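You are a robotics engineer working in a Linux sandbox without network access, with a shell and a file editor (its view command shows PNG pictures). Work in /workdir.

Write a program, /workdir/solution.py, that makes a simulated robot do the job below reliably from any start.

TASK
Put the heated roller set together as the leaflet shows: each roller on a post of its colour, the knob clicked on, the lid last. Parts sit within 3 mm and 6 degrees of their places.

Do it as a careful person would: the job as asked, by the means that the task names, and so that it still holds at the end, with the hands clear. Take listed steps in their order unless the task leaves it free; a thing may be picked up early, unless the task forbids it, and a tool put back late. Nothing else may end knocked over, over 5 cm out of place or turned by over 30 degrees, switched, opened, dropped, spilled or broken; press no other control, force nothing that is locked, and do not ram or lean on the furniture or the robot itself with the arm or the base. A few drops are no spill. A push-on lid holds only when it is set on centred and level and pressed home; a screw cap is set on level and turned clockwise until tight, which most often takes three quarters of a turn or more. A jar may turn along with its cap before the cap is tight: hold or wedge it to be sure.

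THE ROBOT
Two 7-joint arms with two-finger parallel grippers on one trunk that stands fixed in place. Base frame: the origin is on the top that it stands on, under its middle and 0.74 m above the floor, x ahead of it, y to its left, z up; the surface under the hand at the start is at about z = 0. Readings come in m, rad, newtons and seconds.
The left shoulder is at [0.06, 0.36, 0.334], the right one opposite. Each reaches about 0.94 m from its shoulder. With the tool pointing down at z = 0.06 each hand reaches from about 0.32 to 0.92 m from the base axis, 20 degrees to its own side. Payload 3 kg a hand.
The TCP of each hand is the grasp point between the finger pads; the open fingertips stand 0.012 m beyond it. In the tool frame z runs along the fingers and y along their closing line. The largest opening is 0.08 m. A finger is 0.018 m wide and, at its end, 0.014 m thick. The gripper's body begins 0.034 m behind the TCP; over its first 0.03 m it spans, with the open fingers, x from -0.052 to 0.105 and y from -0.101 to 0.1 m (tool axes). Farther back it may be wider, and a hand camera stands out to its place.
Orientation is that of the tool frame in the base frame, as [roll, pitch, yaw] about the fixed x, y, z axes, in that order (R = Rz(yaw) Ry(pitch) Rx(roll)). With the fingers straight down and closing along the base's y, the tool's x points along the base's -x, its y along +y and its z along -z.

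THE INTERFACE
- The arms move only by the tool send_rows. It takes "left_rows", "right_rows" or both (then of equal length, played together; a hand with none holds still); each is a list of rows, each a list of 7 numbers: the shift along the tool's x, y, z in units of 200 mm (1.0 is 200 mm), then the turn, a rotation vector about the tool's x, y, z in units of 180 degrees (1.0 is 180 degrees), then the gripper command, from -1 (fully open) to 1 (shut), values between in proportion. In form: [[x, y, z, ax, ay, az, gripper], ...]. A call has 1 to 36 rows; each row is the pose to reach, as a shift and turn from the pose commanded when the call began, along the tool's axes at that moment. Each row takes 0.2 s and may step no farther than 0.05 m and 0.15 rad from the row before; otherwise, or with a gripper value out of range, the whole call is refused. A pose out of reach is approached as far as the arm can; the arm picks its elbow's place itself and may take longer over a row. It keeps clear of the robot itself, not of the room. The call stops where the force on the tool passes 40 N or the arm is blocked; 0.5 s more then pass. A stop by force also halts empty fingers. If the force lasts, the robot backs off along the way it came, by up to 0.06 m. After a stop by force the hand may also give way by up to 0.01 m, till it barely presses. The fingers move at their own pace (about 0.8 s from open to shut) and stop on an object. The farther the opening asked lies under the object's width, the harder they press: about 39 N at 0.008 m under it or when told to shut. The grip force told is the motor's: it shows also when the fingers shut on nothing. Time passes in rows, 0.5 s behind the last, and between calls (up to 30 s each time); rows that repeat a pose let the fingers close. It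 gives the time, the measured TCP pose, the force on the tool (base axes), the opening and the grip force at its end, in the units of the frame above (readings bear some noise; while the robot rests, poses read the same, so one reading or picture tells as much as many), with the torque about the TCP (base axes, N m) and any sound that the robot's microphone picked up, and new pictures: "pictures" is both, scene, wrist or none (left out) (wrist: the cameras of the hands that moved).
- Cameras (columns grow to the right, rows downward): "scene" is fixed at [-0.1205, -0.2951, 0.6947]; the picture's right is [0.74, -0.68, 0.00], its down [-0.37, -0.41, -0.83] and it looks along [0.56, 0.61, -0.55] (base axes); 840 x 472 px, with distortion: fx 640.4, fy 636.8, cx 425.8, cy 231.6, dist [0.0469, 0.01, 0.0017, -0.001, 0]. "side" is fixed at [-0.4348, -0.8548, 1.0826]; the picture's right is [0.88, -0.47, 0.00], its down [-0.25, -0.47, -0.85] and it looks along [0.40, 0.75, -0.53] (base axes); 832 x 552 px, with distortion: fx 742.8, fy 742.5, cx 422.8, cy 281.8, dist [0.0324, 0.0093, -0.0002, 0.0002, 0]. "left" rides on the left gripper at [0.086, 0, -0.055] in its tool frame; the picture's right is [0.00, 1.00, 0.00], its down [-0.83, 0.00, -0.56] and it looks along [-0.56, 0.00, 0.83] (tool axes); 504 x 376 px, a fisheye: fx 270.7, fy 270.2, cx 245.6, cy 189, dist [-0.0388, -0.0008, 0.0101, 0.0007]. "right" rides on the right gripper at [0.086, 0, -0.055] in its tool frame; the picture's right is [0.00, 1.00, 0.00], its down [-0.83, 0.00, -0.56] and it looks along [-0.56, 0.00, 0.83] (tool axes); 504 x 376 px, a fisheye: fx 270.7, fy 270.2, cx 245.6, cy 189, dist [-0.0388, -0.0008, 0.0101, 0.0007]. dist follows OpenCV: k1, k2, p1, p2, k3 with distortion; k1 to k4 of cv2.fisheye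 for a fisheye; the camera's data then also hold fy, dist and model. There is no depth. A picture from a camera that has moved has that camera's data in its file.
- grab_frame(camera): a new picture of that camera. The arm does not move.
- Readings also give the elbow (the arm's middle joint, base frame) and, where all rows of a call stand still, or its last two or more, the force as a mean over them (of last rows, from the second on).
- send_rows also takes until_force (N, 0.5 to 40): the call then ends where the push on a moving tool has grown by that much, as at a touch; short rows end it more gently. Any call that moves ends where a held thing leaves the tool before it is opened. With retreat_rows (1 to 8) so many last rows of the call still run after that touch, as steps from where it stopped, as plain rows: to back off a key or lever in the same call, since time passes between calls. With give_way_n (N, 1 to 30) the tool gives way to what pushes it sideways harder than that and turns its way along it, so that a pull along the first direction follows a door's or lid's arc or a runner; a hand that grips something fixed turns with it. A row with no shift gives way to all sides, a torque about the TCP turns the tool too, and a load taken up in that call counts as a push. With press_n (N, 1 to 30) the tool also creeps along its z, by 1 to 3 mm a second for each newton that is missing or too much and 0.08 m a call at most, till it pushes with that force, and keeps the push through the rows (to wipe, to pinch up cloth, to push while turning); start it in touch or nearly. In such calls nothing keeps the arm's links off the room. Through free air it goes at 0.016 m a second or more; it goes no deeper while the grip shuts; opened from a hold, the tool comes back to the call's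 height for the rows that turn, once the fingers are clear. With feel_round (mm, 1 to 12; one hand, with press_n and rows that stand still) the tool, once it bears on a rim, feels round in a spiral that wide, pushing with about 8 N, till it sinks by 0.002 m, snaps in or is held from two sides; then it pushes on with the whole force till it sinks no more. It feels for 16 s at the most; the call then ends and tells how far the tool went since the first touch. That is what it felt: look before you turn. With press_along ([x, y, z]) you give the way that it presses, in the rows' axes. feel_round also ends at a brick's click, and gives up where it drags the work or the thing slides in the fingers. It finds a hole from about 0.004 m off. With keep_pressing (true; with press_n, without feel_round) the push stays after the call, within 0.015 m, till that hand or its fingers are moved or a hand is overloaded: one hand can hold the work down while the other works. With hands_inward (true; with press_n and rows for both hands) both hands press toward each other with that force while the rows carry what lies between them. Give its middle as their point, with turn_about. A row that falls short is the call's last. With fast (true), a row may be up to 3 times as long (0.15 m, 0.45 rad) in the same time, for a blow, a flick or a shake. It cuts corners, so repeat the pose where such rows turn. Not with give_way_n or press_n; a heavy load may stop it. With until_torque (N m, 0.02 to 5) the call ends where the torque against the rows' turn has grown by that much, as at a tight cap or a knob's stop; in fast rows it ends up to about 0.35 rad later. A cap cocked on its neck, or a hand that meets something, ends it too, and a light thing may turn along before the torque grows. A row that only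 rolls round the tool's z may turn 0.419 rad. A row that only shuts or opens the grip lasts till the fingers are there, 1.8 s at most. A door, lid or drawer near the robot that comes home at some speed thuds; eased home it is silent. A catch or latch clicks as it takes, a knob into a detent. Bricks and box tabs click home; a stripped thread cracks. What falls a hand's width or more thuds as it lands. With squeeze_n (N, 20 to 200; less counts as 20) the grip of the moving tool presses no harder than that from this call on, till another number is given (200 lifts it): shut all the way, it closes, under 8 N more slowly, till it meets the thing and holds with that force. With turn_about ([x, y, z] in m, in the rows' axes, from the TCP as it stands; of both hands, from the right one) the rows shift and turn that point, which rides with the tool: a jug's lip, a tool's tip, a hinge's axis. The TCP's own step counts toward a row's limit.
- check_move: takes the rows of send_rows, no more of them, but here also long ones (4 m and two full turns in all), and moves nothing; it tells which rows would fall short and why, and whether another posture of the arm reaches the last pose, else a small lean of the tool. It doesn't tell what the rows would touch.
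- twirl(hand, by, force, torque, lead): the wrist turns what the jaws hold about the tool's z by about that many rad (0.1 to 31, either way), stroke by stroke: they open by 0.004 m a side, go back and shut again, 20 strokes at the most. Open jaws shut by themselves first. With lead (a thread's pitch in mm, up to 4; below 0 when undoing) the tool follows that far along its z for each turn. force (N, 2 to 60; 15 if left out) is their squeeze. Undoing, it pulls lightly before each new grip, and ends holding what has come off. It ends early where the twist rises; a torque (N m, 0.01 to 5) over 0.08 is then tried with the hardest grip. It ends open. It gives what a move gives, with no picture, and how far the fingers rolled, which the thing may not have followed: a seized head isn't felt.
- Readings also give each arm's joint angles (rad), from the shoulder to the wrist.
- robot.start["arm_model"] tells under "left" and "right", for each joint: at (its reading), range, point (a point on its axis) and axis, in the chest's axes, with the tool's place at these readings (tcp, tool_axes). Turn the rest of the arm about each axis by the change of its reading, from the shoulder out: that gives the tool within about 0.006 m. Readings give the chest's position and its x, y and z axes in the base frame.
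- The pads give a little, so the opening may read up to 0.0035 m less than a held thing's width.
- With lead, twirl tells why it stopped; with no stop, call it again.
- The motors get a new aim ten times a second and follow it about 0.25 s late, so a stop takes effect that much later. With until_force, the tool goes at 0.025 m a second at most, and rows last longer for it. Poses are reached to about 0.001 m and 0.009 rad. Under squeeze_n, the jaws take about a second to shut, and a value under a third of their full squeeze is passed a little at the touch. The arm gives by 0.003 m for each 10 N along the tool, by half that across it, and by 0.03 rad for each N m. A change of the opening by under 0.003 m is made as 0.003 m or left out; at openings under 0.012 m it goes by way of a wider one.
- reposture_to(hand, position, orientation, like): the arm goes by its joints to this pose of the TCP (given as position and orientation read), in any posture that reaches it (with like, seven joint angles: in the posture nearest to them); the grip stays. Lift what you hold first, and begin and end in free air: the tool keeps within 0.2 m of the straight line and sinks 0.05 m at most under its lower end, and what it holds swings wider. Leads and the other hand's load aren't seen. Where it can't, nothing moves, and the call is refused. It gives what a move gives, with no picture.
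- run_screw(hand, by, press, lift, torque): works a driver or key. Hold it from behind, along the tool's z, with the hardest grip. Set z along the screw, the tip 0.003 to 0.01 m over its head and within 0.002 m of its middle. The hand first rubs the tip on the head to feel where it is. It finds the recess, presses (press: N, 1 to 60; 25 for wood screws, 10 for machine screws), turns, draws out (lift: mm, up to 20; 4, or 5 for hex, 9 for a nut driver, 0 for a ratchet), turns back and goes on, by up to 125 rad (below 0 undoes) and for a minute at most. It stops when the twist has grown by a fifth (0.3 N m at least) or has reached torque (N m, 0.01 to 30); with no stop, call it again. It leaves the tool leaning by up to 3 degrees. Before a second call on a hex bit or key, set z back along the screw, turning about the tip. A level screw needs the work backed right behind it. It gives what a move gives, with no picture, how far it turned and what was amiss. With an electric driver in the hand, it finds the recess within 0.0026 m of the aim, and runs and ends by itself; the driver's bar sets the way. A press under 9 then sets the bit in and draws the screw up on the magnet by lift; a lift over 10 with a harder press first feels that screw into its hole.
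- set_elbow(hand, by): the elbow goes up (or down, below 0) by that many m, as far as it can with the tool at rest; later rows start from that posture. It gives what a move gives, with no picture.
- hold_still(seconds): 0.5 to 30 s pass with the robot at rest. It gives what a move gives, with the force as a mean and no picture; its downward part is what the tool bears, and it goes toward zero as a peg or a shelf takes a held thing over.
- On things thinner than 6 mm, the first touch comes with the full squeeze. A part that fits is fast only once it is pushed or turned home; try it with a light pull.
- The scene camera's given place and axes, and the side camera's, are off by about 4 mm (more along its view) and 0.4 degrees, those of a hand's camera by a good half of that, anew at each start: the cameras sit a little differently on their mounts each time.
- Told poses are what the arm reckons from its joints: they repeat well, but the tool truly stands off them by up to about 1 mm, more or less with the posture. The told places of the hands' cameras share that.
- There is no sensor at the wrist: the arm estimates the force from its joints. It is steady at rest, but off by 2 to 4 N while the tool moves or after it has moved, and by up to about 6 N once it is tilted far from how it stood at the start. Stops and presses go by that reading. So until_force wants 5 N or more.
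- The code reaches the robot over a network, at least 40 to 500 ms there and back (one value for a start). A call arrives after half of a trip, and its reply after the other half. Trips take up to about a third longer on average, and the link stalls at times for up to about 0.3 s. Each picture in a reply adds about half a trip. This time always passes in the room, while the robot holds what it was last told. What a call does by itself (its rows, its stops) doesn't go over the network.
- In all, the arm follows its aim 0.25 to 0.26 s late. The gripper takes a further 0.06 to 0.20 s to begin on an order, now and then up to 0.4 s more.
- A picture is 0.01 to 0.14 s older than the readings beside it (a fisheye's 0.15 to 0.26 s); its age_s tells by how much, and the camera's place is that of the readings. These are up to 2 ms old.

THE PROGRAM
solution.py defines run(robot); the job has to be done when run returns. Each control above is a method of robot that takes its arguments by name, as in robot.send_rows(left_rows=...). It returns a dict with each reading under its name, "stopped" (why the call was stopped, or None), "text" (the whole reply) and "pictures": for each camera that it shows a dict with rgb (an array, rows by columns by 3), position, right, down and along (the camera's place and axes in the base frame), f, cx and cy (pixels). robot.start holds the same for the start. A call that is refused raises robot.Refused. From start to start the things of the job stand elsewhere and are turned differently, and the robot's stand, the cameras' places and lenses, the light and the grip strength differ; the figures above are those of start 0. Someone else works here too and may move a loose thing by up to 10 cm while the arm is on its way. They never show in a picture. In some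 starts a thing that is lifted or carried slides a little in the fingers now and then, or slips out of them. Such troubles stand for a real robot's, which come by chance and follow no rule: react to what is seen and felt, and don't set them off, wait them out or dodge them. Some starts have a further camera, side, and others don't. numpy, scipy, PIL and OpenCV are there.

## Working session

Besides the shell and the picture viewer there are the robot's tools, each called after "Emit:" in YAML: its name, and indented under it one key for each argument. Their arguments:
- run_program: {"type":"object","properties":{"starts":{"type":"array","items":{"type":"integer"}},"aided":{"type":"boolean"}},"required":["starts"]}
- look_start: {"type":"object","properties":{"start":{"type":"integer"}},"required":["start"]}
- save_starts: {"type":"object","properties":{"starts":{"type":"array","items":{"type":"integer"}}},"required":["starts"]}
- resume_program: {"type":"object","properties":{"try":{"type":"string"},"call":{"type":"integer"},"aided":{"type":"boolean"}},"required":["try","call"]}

Start 0 reads:
clock: 0.0
left_position: [0.0689, 0.7796, 0.3143]
left_orientation: [3.142, 0.0, 3.142]
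left_contact_force: [0.0, 0.0, 0.0]
left_ft_torque: [0.0, 0.0, 0.0]
left_width: 0.08
left_grasp_force: 0.0
left_joint angles: [-1.536, -0.367, -0.014, 2.506, -0.007, 1.002, -1.545]
left_elbow: [0.0581, 0.3239, 0.6591]
right_position: [0.5793, 0.0357, 0.3341]
right_orientation: [3.142, 0.0, 3.14]
right_contact_force: [0.0, 0.0, 0.0]
right_ft_torque: [0.0, 0.0, 0.0]
right_width: 0.08
right_grasp_force: 0.2
right_joint angles: [0.583, 0.321, 0.079, 1.632, -0.026, 1.189, 0.668]
right_elbow: [0.2052, -0.2571, 0.6081]
chest position: [0.0001, 0.0001, 0.334]
chest axes: [[1.0, -0.0004, 0.0], [0.0004, 1.0, 0.0], [0.0, 0.0, 1.0]]
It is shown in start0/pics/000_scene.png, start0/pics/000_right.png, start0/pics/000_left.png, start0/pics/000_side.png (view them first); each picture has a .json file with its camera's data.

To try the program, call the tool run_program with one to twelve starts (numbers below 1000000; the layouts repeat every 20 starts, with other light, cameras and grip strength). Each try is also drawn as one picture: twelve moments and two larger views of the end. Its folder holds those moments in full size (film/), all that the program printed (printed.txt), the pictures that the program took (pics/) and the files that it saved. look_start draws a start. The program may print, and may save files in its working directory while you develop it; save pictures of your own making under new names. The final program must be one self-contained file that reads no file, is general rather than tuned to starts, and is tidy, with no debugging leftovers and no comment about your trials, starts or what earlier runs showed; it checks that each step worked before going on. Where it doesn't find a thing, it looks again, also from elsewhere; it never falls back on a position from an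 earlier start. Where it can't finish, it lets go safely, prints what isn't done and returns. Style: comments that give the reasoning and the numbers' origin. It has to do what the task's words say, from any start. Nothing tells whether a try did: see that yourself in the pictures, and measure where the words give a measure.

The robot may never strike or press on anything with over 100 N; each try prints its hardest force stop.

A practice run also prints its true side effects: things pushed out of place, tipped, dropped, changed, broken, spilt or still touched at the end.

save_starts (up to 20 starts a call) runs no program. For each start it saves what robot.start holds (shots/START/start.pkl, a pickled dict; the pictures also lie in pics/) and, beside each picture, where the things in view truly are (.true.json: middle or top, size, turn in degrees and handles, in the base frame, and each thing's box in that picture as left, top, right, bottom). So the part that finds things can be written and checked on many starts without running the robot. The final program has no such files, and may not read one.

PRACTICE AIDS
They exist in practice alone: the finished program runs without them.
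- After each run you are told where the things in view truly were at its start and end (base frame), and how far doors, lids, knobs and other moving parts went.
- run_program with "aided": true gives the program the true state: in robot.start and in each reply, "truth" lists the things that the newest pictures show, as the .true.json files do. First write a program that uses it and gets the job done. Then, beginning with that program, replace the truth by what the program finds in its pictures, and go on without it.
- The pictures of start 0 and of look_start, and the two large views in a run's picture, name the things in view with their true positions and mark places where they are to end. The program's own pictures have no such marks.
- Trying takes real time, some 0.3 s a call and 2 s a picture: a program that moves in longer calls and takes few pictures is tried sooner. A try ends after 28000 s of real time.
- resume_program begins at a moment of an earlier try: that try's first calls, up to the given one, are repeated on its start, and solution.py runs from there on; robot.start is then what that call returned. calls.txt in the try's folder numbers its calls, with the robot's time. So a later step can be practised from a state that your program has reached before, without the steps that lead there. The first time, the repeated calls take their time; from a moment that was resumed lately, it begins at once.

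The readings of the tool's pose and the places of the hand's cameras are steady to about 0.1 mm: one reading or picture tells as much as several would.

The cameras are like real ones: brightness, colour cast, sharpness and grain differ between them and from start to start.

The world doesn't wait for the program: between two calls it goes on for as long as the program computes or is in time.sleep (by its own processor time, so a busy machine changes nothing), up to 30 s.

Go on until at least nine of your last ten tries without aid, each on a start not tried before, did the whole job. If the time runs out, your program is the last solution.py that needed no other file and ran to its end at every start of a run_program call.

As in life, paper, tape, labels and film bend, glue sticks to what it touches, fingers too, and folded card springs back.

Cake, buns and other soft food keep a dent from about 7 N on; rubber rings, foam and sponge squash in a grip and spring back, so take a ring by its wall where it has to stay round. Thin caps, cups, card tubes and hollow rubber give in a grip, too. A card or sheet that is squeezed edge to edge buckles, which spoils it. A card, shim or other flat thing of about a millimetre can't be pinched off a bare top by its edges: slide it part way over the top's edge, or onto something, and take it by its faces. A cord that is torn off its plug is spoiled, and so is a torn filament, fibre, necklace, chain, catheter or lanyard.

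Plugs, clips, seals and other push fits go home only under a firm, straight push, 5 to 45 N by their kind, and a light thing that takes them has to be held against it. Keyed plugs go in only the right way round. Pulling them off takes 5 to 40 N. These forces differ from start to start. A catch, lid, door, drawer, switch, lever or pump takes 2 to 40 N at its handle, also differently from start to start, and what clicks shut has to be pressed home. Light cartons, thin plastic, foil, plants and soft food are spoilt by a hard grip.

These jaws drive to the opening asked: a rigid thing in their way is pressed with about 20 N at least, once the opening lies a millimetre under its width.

```bash
cd /workdir; ls -laR . | head -50; cat start0/pics/*.json; nproc; free -g; python3 -c "import cv2, scipy, numpy, sys; print(cv2.__version__, scipy.__version__, numpy.__version__, sys.version)"
```

```text
.:
total 16
drwxr-xr-x  4 agent agent 4096 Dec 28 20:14 .
drwxr-xr-x 22 root  root  4096 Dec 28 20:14 ..
drwxr-xr-x  2 agent agent 4096 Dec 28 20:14 pics
drwxr-xr-x  3 agent agent 4096 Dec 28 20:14 start0

./pics:
total 8
drwxr-xr-x 2 agent agent 4096 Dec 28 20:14 .
drwxr-xr-x 4 agent agent 4096 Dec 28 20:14 ..

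./start0:
total 12
drwxr-xr-x 3 agent agent 4096 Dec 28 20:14 .
drwxr-xr-x 4 agent agent 4096 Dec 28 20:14 ..
drwxr-xr-x 2 agent agent 4096 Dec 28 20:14 pics

./start0/pics:
total 1776
drwxr-xr-x 2 agent agent   4096 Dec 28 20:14 .
drwxr-xr-x 3 agent agent   4096 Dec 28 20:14 ..
-rw-r--r-- 1 agent agent    274 Jan  1  1970 000_left.json
-rw-r--r-- 1 agent agent 296751 Jan  1  1970 000_left.png
-rw-r--r-- 1 agent agent    272 Jan  1  1970 000_right.json
-rw-r--r-- 1 agent agent 241262 Jan  1  1970 000_right.png
-rw-r--r-- 1 agent agent    273 Jan  1  1970 000_scene.json
-rw-r--r-- 1 agent agent 644218 Jan  1  1970 000_scene.png
-rw-r--r-- 1 agent agent    277 Jan  1  1970 000_side.json
-rw-r--r-- 1 agent agent 605712 Jan  1  1970 000_side.png
{"position": [-0.0172, 0.7804, 0.3691], "right": [-0.0014, 1.0, -0.0001], "down": [0.8274, 0.0012, 0.5617], "along": [0.5617, 0.0007, -0.8274], "f": 270.7, "cx": 245.6, "cy": 189.0, "fy": 270.2, "dist": [-0.0388, -0.0008, 0.0101, 0.0007], "model": "fisheye", "age_s": 0.237}{"position": [0.4942, 0.0352, 0.3895], "right": [0.0003, 1.0, 0.0004], "down": [0.8273, -0.0004, 0.5618], "along": [0.5618, 0.0001, -0.8274], "f": 270.7, "cx": 245.6, "cy": 189.0, "fy": 270.2, "dist": [-0.0388, -0.0008, 0.0101, 0.0007], "model": "fisheye", "age_s": 0.224}{"position": [-0.1205, -0.2951, 0.6947], "right": [0.7359, -0.6771, 0.0], "down": [-0.3736, -0.406, -0.834], "along": [0.5647, 0.6137, -0.5518], "f": 640.4, "cx": 425.8, "cy": 231.6, "fy": 636.8, "dist": [0.0469, 0.01, 0.0017, -0.001, 0], "model": "radial", "age_s": 0.077}{"position": [-0.4348, -0.8548, 1.0826], "right": [0.8844, -0.4667, 0.0], "down": [-0.2483, -0.4705, -0.8468], "along": [0.3952, 0.7489, -0.532], "f": 742.8, "cx": 422.8, "cy": 281.8, "fy": 742.5, "dist": [0.0324, 0.0093, -0.0002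, 0.0002, 0], "model": "radial", "age_s": 0.041}2
               total        used        free      shared  buff/cache   available
Mem:               3           0           3           0           0           3
Swap:              0           0           0
4.12.0 1.16.1 2.3.5 3.13.15 (main, Aug  5 2026, 12:25:43) [GCC 15.3.0]
```

View /workdir/start0/pics/000_scene.png

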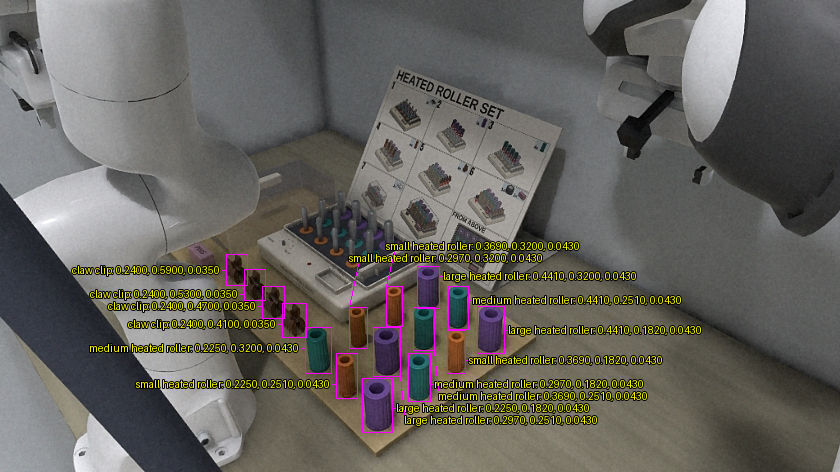

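View /workdir/start0/pics/000_right.png

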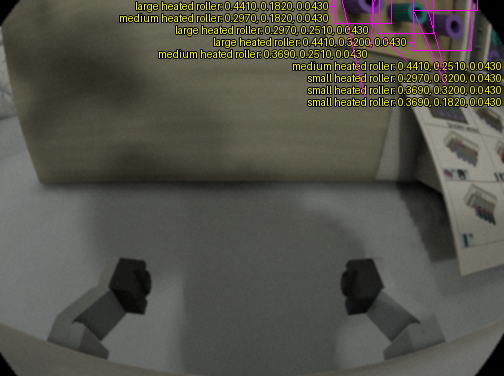

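View /workdir/start0/pics/000_left.png

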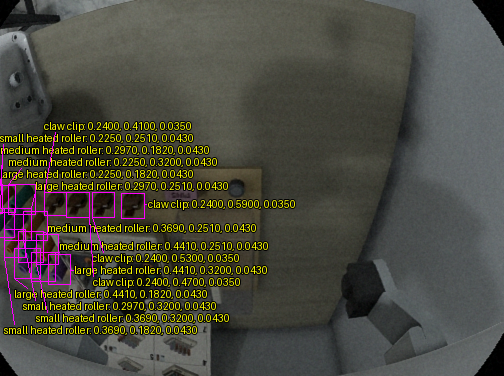

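View /workdir/start0/pics/000_side.png

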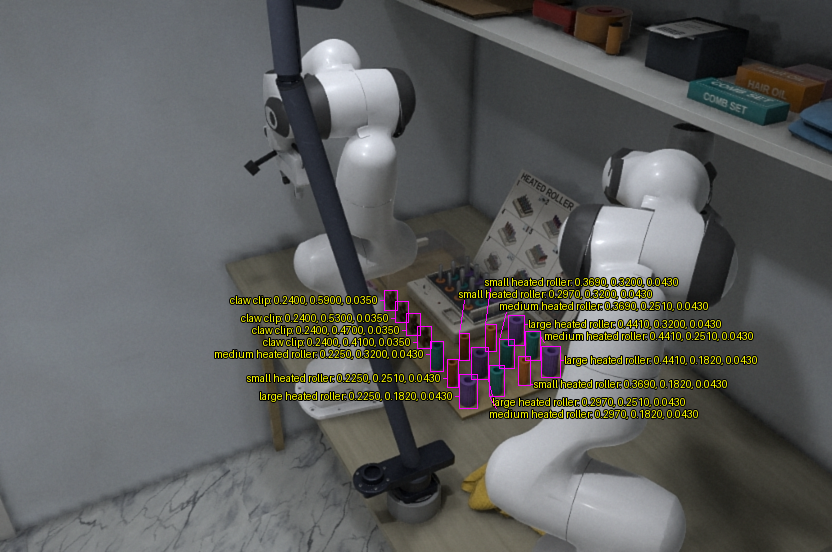

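Emit:
save_starts:
  starts: [0,1,2,3,4,5,6,7,8,9,10,11,12,13,14,15,16,17,18,19]

```text
shots/0: start.pkl, pics/000_scene.true.json, pics/000_right.true.json, pics/000_left.true.json, pics/000_side.true.json
shots/1: start.pkl, pics/000_scene.true.json, pics/000_right.true.json, pics/000_left.true.json, pics/000_side.true.json
shots/2: start.pkl, pics/000_scene.true.json, pics/000_right.true.json, pics/000_left.true.json, pics/000_side.true.json
shots/3: start.pkl, pics/000_scene.true.json, pics/000_right.true.json, pics/000_left.true.json, pics/000_side.true.json
shots/4: start.pkl, pics/000_scene.true.json, pics/000_right.true.json, pics/000_left.true.json, pics/000_side.true.json
shots/5: start.pkl, pics/000_scene.true.json, pics/000_right.true.json, pics/000_left.true.json, pics/000_side.true.json
shots/6: start.pkl, pics/000_scene.true.json, pics/000_right.true.json, pics/000_left.true.json, pics/000_side.true.json
shots/7: start.pkl, pics/000_scene.true.json, pics/000_right.true.json, pics/000_left.true.json, pics/000_side.true.json
shots/8: start.pkl, pics/000_scene.true.json, pics/000_right.true.json, pics/000_left.true.json, pics/000_side.true.json
shots/9: start.pkl, pics/000_scene.true.json, pics/000_right.true.json, pics/000_left.true.json, pics/000_side.true.json
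shots/10: start.pkl, pics/000_scene.true.json, pics/000_right.true.json, pics/000_left.true.json, pics/000_side.true.json
shots/11: start.pkl, pics/000_scene.true.json, pics/000_right.true.json, pics/000_left.true.json, pics/000_side.true.json
shots/12: start.pkl, pics/000_scene.true.json, pics/000_right.true.json, pics/000_left.true.json, pics/000_side.true.json
shots/13: start.pkl, pics/000_scene.true.json, pics/000_right.true.json, pics/000_left.true.json, pics/000_side.true.json
shots/14: start.pkl, pics/000_scene.true.json, pics/000_right.true.json, pics/000_left.true.json, pics/000_side.true.json
shots/15: start.pkl, pics/000_scene.true.json, pics/000_right.true.json, pics/000_left.true.json, pics/000_side.true.json
shots/16: start.pkl, pics/000_scene.true.json, pics/000_right.true.json, pics/000_left.true.json, pics/000_side.true.json
shots/17: start.pkl, pics/000_scene.true.json, pics/000_right.true.json, pics/000_left.true.json, pics/000_side.true.json
shots/18: start.pkl, pics/000_scene.true.json, pics/000_right.true.json, pics/000_left.true.json, pics/000_side.true.json
shots/19: start.pkl, pics/000_scene.true.json, pics/000_right.true.json, pics/000_left.true.json, pics/000_side.true.json
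```

```bash
cd /workdir; ls shots/0 shots/0/pics; cat shots/0/pics/000_scene.true.json; echo; cat shots/0/pics/000_left.true.json; echo; python3 -c "
import pickle
d=pickle.load(open('shots/0/start.pkl','rb'))
for k,v in d.items():
    if k=='pictures':
        for c,p in v.items(): print(c,{a:(b if a!='rgb' else b.shape) for a,b in p.items()})
    else: print(k,repr(v))
"
```

```text
shots/0:
pics
start.pkl

shots/0/pics:
000_left.json
000_left.png
000_left.true.json
000_right.json
000_right.png
000_right.true.json
000_scene.json
000_scene.png
000_scene.true.json
000_side.json
000_side.png
000_side.true.json
{"time_s": 0.0, "things": [{"name": "large heated roller", "centre": [0.225, 0.182, 0.043], "size": [0.036, 0.034, 0.062], "yaw": -90.0, "tilt": 0, "foot_top_z": [0.012, 0.074], "box": [362, 378, 392, 432]}, {"name": "large heated roller", "centre": [0.297, 0.251, 0.043], "size": [0.036, 0.034, 0.062], "yaw": -90.0, "tilt": 0, "foot_top_z": [0.012, 0.074], "box": [373, 327, 400, 376]}, {"name": "large heated roller", "centre": [0.441, 0.32, 0.043], "size": [0.036, 0.034, 0.062], "yaw": -90.0, "tilt": 0, "foot_top_z": [0.012, 0.074], "box": [417, 266, 439, 308]}, {"name": "large heated roller", "centre": [0.441, 0.182, 0.043], "size": [0.036, 0.034, 0.062], "yaw": -90.0, "tilt": 0, "foot_top_z": [0.012, 0.074], "box": [477, 306, 504, 353]}, {"name": "medium heated roller", "centre": [0.225, 0.32, 0.043], "size": [0.03, 0.029, 0.062], "yaw": -90.0, "tilt": 0, "foot_top_z": [0.012, 0.074], "box": [305, 327, 331, 373]}, {"name": "medium heated roller", "centre": [0.297, 0.182, 0.043], "size": [0.03, 0.029, 0.062], "yaw": -90.0, "tilt": 0, "foot_top_z": [0.012, 0.074], "box": [408, 353, 430, 401]}, {"name": "medium heated roller", "centre": [0.369, 0.251, 0.043], "size":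 [0.03, 0.029, 0.062], "yaw": -90.0, "tilt": 0, "foot_top_z": [0.012, 0.074], "box": [413, 307, 434, 350]}, {"name": "medium heated roller", "centre": [0.441, 0.251, 0.043], "size": [0.03, 0.029, 0.062], "yaw": -90.0, "tilt": 0, "foot_top_z": [0.012, 0.074], "box": [448, 286, 468, 329]}, {"name": "small heated roller", "centre": [0.225, 0.251, 0.043], "size": [0.024, 0.023, 0.062], "yaw": -90.0, "tilt": 0, "foot_top_z": [0.012, 0.074], "box": [336, 353, 357, 398]}, {"name": "small heated roller", "centre": [0.297, 0.32, 0.043], "size": [0.024, 0.023, 0.062], "yaw": -90.0, "tilt": 0, "foot_top_z": [0.012, 0.074], "box": [349, 307, 367, 348]}, {"name": "small heated roller", "centre": [0.369, 0.32, 0.043], "size": [0.024, 0.023, 0.062], "yaw": -90.0, "tilt": 0, "foot_top_z": [0.012, 0.074], "box": [386, 286, 402, 326]}, {"name": "small heated roller", "centre": [0.369, 0.182, 0.043], "size": [0.024, 0.023, 0.062], "yaw": -90.0, "tilt": 0, "foot_top_z": [0.012, 0.074], "box": [447, 330, 465, 373]}, {"name": "claw clip", "centre": [0.24, 0.59, 0.035], "size": [0.026, 0.025, 0.046], "yaw": -90.0, "tilt": 0, "foot_top_z": [0.012, 0.058], "box": [226, 254, 247, 285]}, {"name": "claw clip", "centre": [0.24, 0.53, 0.035], "size": [0.026, 0.025, 0.046], "yaw": -90.0, "tilt": 0, "foot_top_z": [0.012, 0.058], "box": [244, 269, 265, 300]}, {"name": "claw clip", "centre": [0.24, 0.47, 0.035], "size": [0.026, 0.025, 0.046], "yaw": -90.0, "tilt": 0, "foot_top_z": [0.012, 0.058], "box": [262, 286, 284, 318]}, {"name": "claw clip", "centre": [0.24, 0.41, 0.035], "size": [0.026, 0.025, 0.046], "yaw": -90.0, "tilt": 0, "foot_top_z": [0.012, 0.058], "box": [282, 303, 306, 337]}]}
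{"time_s": 0.0, "things": [{"name": "large heated roller", "centre": [0.225, 0.182, 0.043], "size": [0.036, 0.034, 0.062], "yaw": -90.0, "tilt": 0, "foot_top_z": [0.012, 0.074], "box": [-24, 184, 2, 213]}, {"name": "large heated roller", "centre": [0.297, 0.251, 0.043], "size": [0.036, 0.034, 0.062], "yaw": -90.0, "tilt": 0, "foot_top_z": [0.012, 0.074], "box": [4, 208, 31, 240]}, {"name": "large heated roller", "centre": [0.441, 0.32, 0.043], "size": [0.036, 0.034, 0.062], "yaw": -90.0, "tilt": 0, "foot_top_z": [0.012, 0.074], "box": [48, 254, 70, 284]}, {"name": "large heated roller", "centre": [0.441, 0.182, 0.043], "size": [0.036, 0.034, 0.062], "yaw": -90.0, "tilt": 0, "foot_top_z": [0.012, 0.074], "box": [14, 248, 40, 278]}, {"name": "medium heated roller", "centre": [0.225, 0.32, 0.043], "size": [0.03, 0.029, 0.062], "yaw": -90.0, "tilt": 0, "foot_top_z": [0.012, 0.074], "box": [8, 184, 35, 214]}, {"name": "medium heated roller", "centre": [0.297, 0.182, 0.043], "size": [0.03, 0.029, 0.062], "yaw": -90.0, "tilt": 0, "foot_top_z": [0.012, 0.074], "box": [-10, 208, 14, 237]}, {"name": "medium heated roller", "centre": [0.369, 0.251, 0.043], "size": [0.03, 0.029, 0.062], "yaw": -90.0, "tilt": 0, "foot_top_z": [0.012, 0.074], "box": [18, 231, 43, 262]}, {"name": "medium heated roller", "centre": [0.441, 0.251, 0.043], "size": [0.03, 0.029, 0.062], "yaw": -90.0, "tilt": 0, "foot_top_z": [0.012, 0.074], "box": [31, 252, 55, 281]}, {"name": "small heated roller", "centre": [0.225, 0.251, 0.043], "size": [0.024, 0.023, 0.062], "yaw": -90.0, "tilt": 0, "foot_top_z": [0.012, 0.074], "box": [-8, 185, 15, 212]}, {"name": "small heated roller", "centre": [0.297, 0.32, 0.043], "size": [0.024, 0.023, 0.062], "yaw": -90.0, "tilt": 0, "foot_top_z": [0.012, 0.074], "box": [23, 211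, 47, 240]}, {"name": "small heated roller", "centre": [0.369, 0.32, 0.043], "size": [0.024, 0.023, 0.062], "yaw": -90.0, "tilt": 0, "foot_top_z": [0.012, 0.074], "box": [36, 234, 58, 264]}, {"name": "small heated roller", "centre": [0.369, 0.182, 0.043], "size": [0.024, 0.023, 0.062], "yaw": -90.0, "tilt": 0, "foot_top_z": [0.012, 0.074], "box": [4, 229, 25, 257]}, {"name": "claw clip", "centre": [0.24, 0.59, 0.035], "size": [0.026, 0.025, 0.046], "yaw": -90.0, "tilt": 0, "foot_top_z": [0.012, 0.058], "box": [121, 193, 144, 218]}, {"name": "claw clip", "centre": [0.24, 0.53, 0.035], "size": [0.026, 0.025, 0.046], "yaw": -90.0, "tilt": 0, "foot_top_z": [0.012, 0.058], "box": [92, 192, 114, 217]}, {"name": "claw clip", "centre": [0.24, 0.47, 0.035], "size": [0.026, 0.025, 0.046], "yaw": -90.0, "tilt": 0, "foot_top_z": [0.012, 0.058], "box": [66, 192, 89, 217]}, {"name": "claw clip", "centre": [0.24, 0.41, 0.035], "size": [0.026, 0.025, 0.046], "yaw": -90.0, "tilt": 0, "foot_top_z": [0.012, 0.058], "box": [44, 192, 66, 215]}]}
stopped None
text 'clock: 0.0\nleft_position: [0.0689, 0.7796, 0.3143]\nleft_orientation: [3.142, 0.0, 3.142]\nleft_contact_force: [0.0, 0.0, 0.0]\nleft_ft_torque: [0.0, 0.0, 0.0]\nleft_width: 0.08\nleft_grasp_force: 0.0\nleft_joint angles: [-1.536, -0.367, -0.014, 2.506, -0.007, 1.002, -1.545]\nleft_elbow: [0.0581, 0.3239, 0.6591]\nright_position: [0.5793, 0.0357, 0.3341]\nright_orientation: [3.142, 0.0, 3.14]\nright_contact_force: [0.0, 0.0, 0.0]\nright_ft_torque: [0.0, 0.0, 0.0]\nright_width: 0.08\nright_grasp_force: 0.2\nright_joint angles: [0.583, 0.321, 0.079, 1.632, -0.026, 1.189, 0.668]\nright_elbow: [0.2052, -0.2571, 0.6081]\nchest position: [0.0001, 0.0001, 0.334]\nchest axes: [[1.0, -0.0004, 0.0], [0.0004, 1.0, 0.0], [0.0, 0.0, 1.0]]'
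clock 0.0
left_position [0.0689, 0.7796, 0.3143]
left_orientation [3.142, 0.0, 3.142]
left_contact_force [0.0, 0.0, 0.0]
left_ft_torque [0.0, 0.0, 0.0]
left_width 0.08
left_grasp_force 0.0
left_joint angles [-1.536, -0.367, -0.014, 2.506, -0.007, 1.002, -1.545]
left_elbow [0.0581, 0.3239, 0.6591]
right_position [0.5793, 0.0357, 0.3341]
right_orientation [3.142, 0.0, 3.14]
right_contact_force [0.0, 0.0, 0.0]
right_ft_torque [0.0, 0.0, 0.0]
right_width 0.08
right_grasp_force 0.2
right_joint angles [0.583, 0.321, 0.079, 1.632, -0.026, 1.189, 0.668]
right_elbow [0.2052, -0.2571, 0.6081]
chest position [0.0001, 0.0001, 0.334]
chest axes [[1.0, -0.0004, 0.0], [0.0004, 1.0, 0.0], [0.0, 0.0, 1.0]]
scene {'position': array([-0.1205, -0.2951,  0.6947]), 'right': array([ 0.7359, -0.6771,  0.    ]), 'down': array([-0.3736, -0.406 , -0.834 ]), 'along': array([ 0.5647,  0.6137, -0.5518]), 'f': 640.4, 'cx': 425.8, 'cy': 231.6, 'fy': 636.8, 'dist': array([ 0.0469,  0.01  ,  0.0017, -0.001 ,  0.    ]), 'model': 'radial', 'age_s': 0.077, 'rgb': (472, 840, 3)}
right {'position': array([0.4942, 0.0352, 0.3895]), 'right': array([3.e-04, 1.e+00, 4.e-04]), 'down': array([ 8.273e-01, -4.000e-04,  5.618e-01]), 'along': array([ 5.618e-01,  1.000e-04, -8.274e-01]), 'f': 270.7, 'cx': 245.6, 'cy': 189.0, 'fy': 270.2, 'dist': array([-0.0388, -0.0008,  0.0101,  0.0007]), 'model': 'fisheye', 'age_s': 0.224, 'rgb': (376, 504, 3)}
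left {'position': array([-0.0172,  0.7804,  0.3691]), 'right': array([-1.4e-03,  1.0e+00, -1.0e-04]), 'down': array([0.8274, 0.0012, 0.5617]), 'along': array([ 5.617e-01,  7.000e-04, -8.274e-01]), 'f': 270.7, 'cx': 245.6, 'cy': 189.0, 'fy': 270.2, 'dist': array([-0.0388, -0.0008,  0.0101,  0.0007]), 'model': 'fisheye', 'age_s': 0.237, 'rgb': (376, 504, 3)}
side {'position': array([-0.4348, -0.8548,  1.0826]), 'right': array([ 0.8844, -0.4667,  0.    ]), 'down': array([-0.2483, -0.4705, -0.8468]), 'along': array([ 0.3952,  0.7489, -0.532 ]), 'f': 742.8, 'cx': 422.8, 'cy': 281.8, 'fy': 742.5, 'dist': array([ 0.0324,  0.0093, -0.0002,  0.0002,  0.    ]), 'model': 'radial', 'age_s': 0.041, 'rgb': (552, 832, 3)}
arm_model {'left': {'at': [-1.53519, -0.36687, -0.01466, 2.50629, -0.00663, 1.00182, -1.54514], 'range': [[-2.86234, 2.86234], [-1.72788, 1.72788], [-2.86234, 2.86234], [0.10472, 3.03687], [-2.86234, 2.86234], [-0.57596, 3.12414], [-3.64774, 2.07694]], 'point': [[0.06, 0.36, 0.0], [0.06, 0.36, 0.0], [0.056, 0.2467, 0.295], [0.0575, 0.3237, 0.3246], [0.0662, 0.6916, 0.1873], [0.0662, 0.6916, 0.1873], [0.0684, 0.7796, 0.0804]], 'axis': [[0.0, 0.0, -1.0], [-0.9994, 0.0355, 0.0], [0.0127, 0.3584, -0.9335], [-0.9998, 0.0218, -0.0053], [-0.0212, -0.8424, 0.5385], [-0.9997, 0.0253, 0.0003], [0.0003, -0.0003, 1.0]], 'slides': [False, False, False, False, False, False, False], 'tcp': [0.0684, 0.7797, -0.0196], 'tool_axes': [[-1.0, -0.0003, 0.0003], [-0.0003, 1.0, 0.0003], [-0.0003, 0.0003, -1.0]]}, 'right': {'at': [0.58277, 0.32184, 0.07924, 1.63223, -0.0267, 1.18787, 0.66916], 'range': [[-2.86234, 2.86234], [-1.72788, 1.72788], [-2.86234, 2.86234], [0.10472, 3.03687], [-2.86234, 2.86234], [-0.57596, 3.12414], [-3.64774, 2.07694]], 'point': [[0.06, -0.36, 0.0], [0.06, -0.36, 0.0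], [0.1435, -0.305, 0.2998], [0.205, -0.2566, 0.2738], [0.5103, -0.0186, 0.207], [0.5103, -0.0186, 0.207], [0.5794, 0.0359, 0.1001]], 'axis': [[0.0, 0.0, 1.0], [-0.5503, 0.835, 0.0], [0.2642, 0.1741, 0.9486], [-0.6112, 0.7911, 0.025], [0.7284, 0.5746, -0.3731], [-0.6192, 0.7852, 0.0003], [0.0003, 0.0006, -1.0]], 'slides': [False, False, False, False, False, False, False], 'tcp': [0.5795, 0.036, 0.0001], 'tool_axes': [[-1.0, 0.0013, -0.0003], [0.0013, 1.0, 0.0006], [0.0003, 0.0006, -1.0]]}}
```

View /workdir/shots/0/pics/000_scene.png

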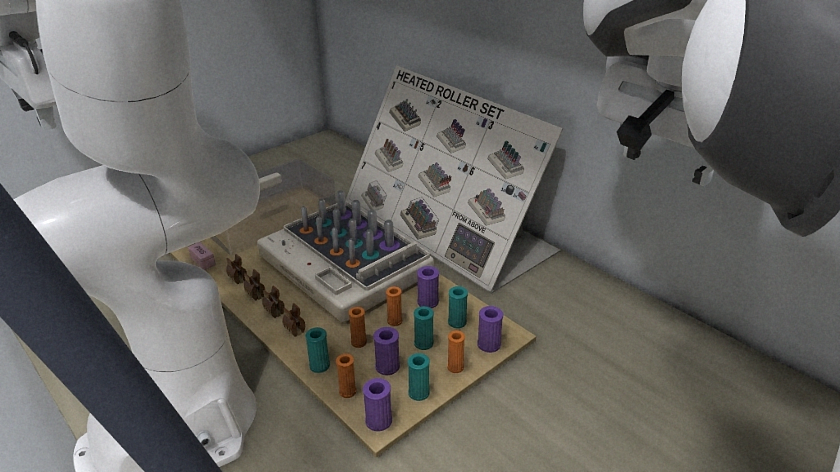

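```bash
cd /workdir; mkdir -p tmp; python3 -c "
import cv2, numpy as np
for k in range(0,20,4):
    ims=[cv2.imread(f'shots/{i}/pics/000_scene.png') for i in range(k,k+4)]
    print([im.shape for im in ims])
    ims=[cv2.resize(im,(840,472)) for im in ims]
    for i,im in enumerate(ims): cv2.putText(im,str(k+i),(10,30),0,1,(0,255,255),2)
    cv2.imwrite(f'tmp/m{k}.png',np.vstack([np.hstack(ims[:2]),np.hstack(ims[2:])]))
im=cv2.imread('shots/0/pics/000_scene.png')
cv2.imwrite('tmp/z0.png',cv2.resize(im[50:350,170:580],None,fx=4,fy=4,interpolation=cv2.INTER_CUBIC))
import json,glob,pickle
for i in range(20):
    d=pickle.load(open(f'shots/{i}/start.pkl','rb'))
    print(i,d['left_position'],d['left_orientation'],d['right_position'],d['right_orientation'],d['pictures']['scene']['position'],d['pictures']['scene']['along'],list(d['pictures']), d['chest position'])
    t=json.load(open(f'shots/{i}/pics/000_scene.true.json'))['things']
    import collections
    print('   ',collections.Counter(x['name'] for x in t), np.round(np.mean([x['centre'] for x in t],0),3), set(x['yaw'] for x in t))
"
```

```text
[(472, 840, 3), (472, 840, 3), (472, 840, 3), (472, 840, 3)]
[(472, 840, 3), (472, 840, 3), (472, 840, 3), (472, 840, 3)]
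[(472, 840, 3), (472, 840, 3), (472, 840, 3), (472, 840, 3)]
[(472, 840, 3), (472, 840, 3), (472, 840, 3), (472, 840, 3)]
[(472, 840, 3), (472, 840, 3), (472, 840, 3), (472, 840, 3)]
0 [0.0689, 0.7796, 0.3143] [3.142, 0.0, 3.142] [0.5793, 0.0357, 0.3341] [3.142, 0.0, 3.14] [-0.1205 -0.2951  0.6947] [ 0.5647  0.6137 -0.5518] ['scene', 'right', 'left', 'side'] [0.0001, 0.0001, 0.334]
    Counter({'large heated roller': 4, 'medium heated roller': 4, 'small heated roller': 4, 'claw clip': 4}) [0.31  0.313 0.041] {-90.0}
1 [0.0692, 0.7798, 0.2781] [-3.141, 0.0, -3.141] [0.5435, 0.0008, 0.2872] [3.141, 0.0, -3.141] [ 0.0226 -0.2929  0.8005] [ 0.23    0.7201 -0.6546] ['scene', 'right', 'left', 'side'] [-0.0, 0.0001, 0.3341]
    Counter({'large heated roller': 4, 'medium heated roller': 4, 'small heated roller': 4, 'claw clip': 4}) [0.31  0.313 0.041] {-90.0}
2 [0.0689, 0.7799, 0.3393] [3.14, 0.0, 3.141] [0.6233, 0.0012, 0.3034] [-3.14, 0.0, -3.142] [-0.1756 -0.2008  0.8013] [ 0.6198  0.4475 -0.6447] ['scene', 'right', 'left', 'side'] [-0.0003, 0.0002, 0.3339]
    Counter({'large heated roller': 4, 'medium heated roller': 4, 'small heated roller': 4, 'claw clip': 4}) [0.31  0.313 0.041] {-90.0}
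3 [0.4405, 0.507, 0.3412] [-3.142, 0.0, 3.14] [0.4847, 0.0158, 0.3718] [-3.142, 0.0, -3.142] [-0.0054 -0.0789  0.9512] [ 0.277   0.49   -0.8265] ['scene', 'right', 'left', 'side'] [-0.0001, -0.0, 0.3342]
    Counter({'large heated roller': 4, 'medium heated roller': 4, 'small heated roller': 4, 'claw clip': 4}) [0.31  0.313 0.041] {-90.0}
4 [0.0694, 0.7794, 0.3264] [-3.141, 0.002, -3.136] [0.4844, 0.0167, 0.3542] [-3.142, -0.002, 3.142] [-0.0631 -0.3333  0.6619] [ 0.3353  0.7831 -0.5238] ['scene', 'right', 'left', 'side'] [-0.0, 0.0001, 0.334]
    Counter({'large heated roller': 4, 'medium heated roller': 4, 'small heated roller': 4, 'claw clip': 4}) [0.31  0.313 0.041] {-90.0}
5 [0.3169, 0.4293, 0.3438] [3.141, 0.0, -3.142] [0.4773, 0.0861, 0.2753] [-3.142, 0.0, 3.14] [-0.1059  0.0458  0.8992] [ 0.4176  0.3529 -0.8373] ['scene', 'right', 'left', 'side'] [0.0001, 0.0, 0.3341]
    Counter({'large heated roller': 4, 'medium heated roller': 4, 'small heated roller': 4, 'claw clip': 4}) [0.31  0.313 0.041] {-90.0}
6 [0.3536, 0.449, 0.3373] [-3.14, 0.0, 3.141] [0.5756, 0.0032, 0.3423] [-3.141, 0.0, 3.14] [-0.057  -0.2035  0.8787] [ 0.4365  0.5049 -0.7447] ['scene', 'right', 'left', 'side'] [-0.0001, -0.0002, 0.3338]
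    Counter({'large heated roller': 4, 'medium heated roller': 4, 'small heated roller': 4, 'claw clip': 4}) [0.31  0.313 0.041] {-90.0}
7 [0.3541, 0.4693, 0.2731] [-3.142, 0.0, -3.141] [0.5213, 0.048, 0.332] [3.141, 0.0, 3.141] [ 0.0531 -0.08    0.9487] [ 0.1937  0.5224 -0.8304] ['scene', 'right', 'left', 'side'] [0.0001, 0.0001, 0.334]
    Counter({'large heated roller': 4, 'medium heated roller': 4, 'small heated roller': 4, 'claw clip': 4}) [0.31  0.313 0.041] {-90.0}
8 [0.3988, 0.422, 0.3767] [3.14, 0.0, 3.14] [0.5577, 0.0585, 0.3234] [-3.141, 0.0, -3.141] [-0.2269 -0.5404  0.8886] [ 0.4231  0.7147 -0.5569] ['scene', 'right', 'left', 'side'] [0.0, 0.0, 0.3342]
    Counter({'large heated roller': 4, 'medium heated roller': 4, 'small heated roller': 4, 'claw clip': 4}) [0.31  0.313 0.041] {-90.0}
9 [0.4613, 0.4891, 0.3484] [-3.141, 0.003, -3.138] [0.5214, 0.069, 0.3464] [-3.141, 0.002, 3.14] [-0.0594  0.8836  0.9422] [ 0.3709 -0.4788 -0.7957] ['scene', 'right', 'left', 'side'] [-0.0, -0.0001, 0.3338]
    Counter({'large heated roller': 4, 'medium heated roller': 4, 'small heated roller': 4, 'claw clip': 4}) [0.31  0.313 0.041] {-90.0}
10 [0.4386, 0.5087, 0.3686] [-3.142, 0.0, 3.14] [0.5582, 0.043, 0.3417] [-3.142, 0.0, 3.141] [ 0.4119 -0.383   0.6799] [-0.2194  0.7891 -0.5737] ['scene', 'right', 'left', 'side'] [-0.0002, -0.0, 0.3341]
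    Counter({'large heated roller': 4, 'medium heated roller': 4, 'small heated roller': 4, 'claw clip': 4}) [0.31  0.313 0.041] {-90.0}
11 [0.315, 0.438, 0.3269] [3.142, 0.002, -3.141] [0.5544, 0.0763, 0.3089] [-3.141, 0.0, 3.14] [-0.1713 -0.4301  1.027 ] [ 0.3481  0.6535 -0.6721] ['scene', 'right', 'left', 'side'] [-0.0, -0.0001, 0.3339]
    Counter({'large heated roller': 4, 'medium heated roller': 4, 'small heated roller': 4, 'claw clip': 4}) [0.31  0.313 0.041] {-90.0}
12 [0.069, 0.7803, 0.2801] [-3.141, -0.002, -3.141] [0.4849, 0.0018, 0.2896] [-3.141, 0.0, -3.142] [-0.4462 -0.6136  1.3414] [ 0.3972  0.6121 -0.6837] ['scene', 'right', 'left', 'side'] [-0.0, 0.0001, 0.334]
    Counter({'large heated roller': 4, 'medium heated roller': 4, 'small heated roller': 4, 'claw clip': 4}) [0.31  0.313 0.041] {-90.0}
13 [0.4211, 0.5234, 0.3488] [3.142, 0.0, 3.142] [0.5869, 0.0534, 0.3529] [3.14, 0.0, -3.14] [ 0.0389 -0.1949  0.8847] [ 0.2258  0.6238 -0.7483] ['scene', 'right', 'left', 'side'] [-0.0, -0.0, 0.3339]
    Counter({'large heated roller': 4, 'medium heated roller': 4, 'small heated roller': 4, 'claw clip': 4}) [0.31  0.313 0.041] {-90.0}
14 [0.0691, 0.7795, 0.3762] [3.141, 0.0, -3.141] [0.5213, -0.0001, 0.2843] [-3.141, 0.0, 3.141] [-0.1961 -0.2723  0.6659] [ 0.5553  0.6537 -0.5141] ['scene', 'right', 'left', 'side'] [0.0, 0.0001, 0.3341]
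    Counter({'large heated roller': 4, 'medium heated roller': 4, 'small heated roller': 4, 'claw clip': 4}) [0.31  0.313 0.041] {-90.0}
15 [0.0688, 0.7799, 0.2821] [3.142, 0.0, -3.141] [0.4845, 0.032, 0.3253] [-3.139, -0.002, 3.138] [ 0.0584 -0.2042  0.8474] [ 0.208   0.6512 -0.7298] ['scene', 'right', 'left', 'side'] [0.0001, 0.0001, 0.3342]
    Counter({'large heated roller': 4, 'medium heated roller': 4, 'small heated roller': 4, 'claw clip': 4}) [0.31  0.313 0.041] {-90.0}
16 [0.0687, 0.7796, 0.3478] [-3.141, -0.002, 3.14] [0.4852, 0.0016, 0.3738] [3.141, 0.0, 3.141] [ 0.0999 -0.1458  0.9456] [ 0.1748  0.5617 -0.8087] ['scene', 'right', 'left', 'side'] [0.0002, -0.0001, 0.334]
    Counter({'large heated roller': 4, 'medium heated roller': 4, 'small heated roller': 4, 'claw clip': 4}) [0.31  0.313 0.041] {-90.0}
17 [0.3585, 0.4243, 0.2927] [-3.14, -0.002, 3.14] [0.5385, 0.0854, 0.3134] [3.141, 0.0, -3.142] [ 0.0325 -0.1628  0.8537] [ 0.2597  0.5902 -0.7644] ['scene', 'right', 'left', 'side'] [0.0, -0.0, 0.3339]
    Counter({'large heated roller': 4, 'medium heated roller': 4, 'small heated roller': 4, 'claw clip': 4}) [0.31  0.313 0.041] {-90.0}
18 [0.0688, 0.7798, 0.3582] [-3.141, 0.0, 3.142] [0.6295, 0.0062, 0.3669] [3.141, 0.0, -3.14] [-0.0035 -0.3481  0.769 ] [ 0.2554  0.755  -0.6039] ['scene', 'right', 'left', 'side'] [-0.0001, 0.0, 0.3341]
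    Counter({'large heated roller': 4, 'medium heated roller': 4, 'small heated roller': 4, 'claw clip': 4}) [0.31  0.313 0.041] {-90.0}
19 [0.4705, 0.517, 0.3762] [3.141, -0.002, 3.14] [0.5861, 0.0953, 0.2757] [-3.142, 0.0, 3.142] [-0.0214 -0.3484  1.146 ] [ 0.2358  0.595  -0.7684] ['scene', 'right', 'left', 'side'] [-0.0001, -0.0001, 0.3341]
    Counter({'large heated roller': 4, 'medium heated roller': 4, 'small heated roller': 4, 'claw clip': 4}) [0.31  0.313 0.041] {-90.0}
```

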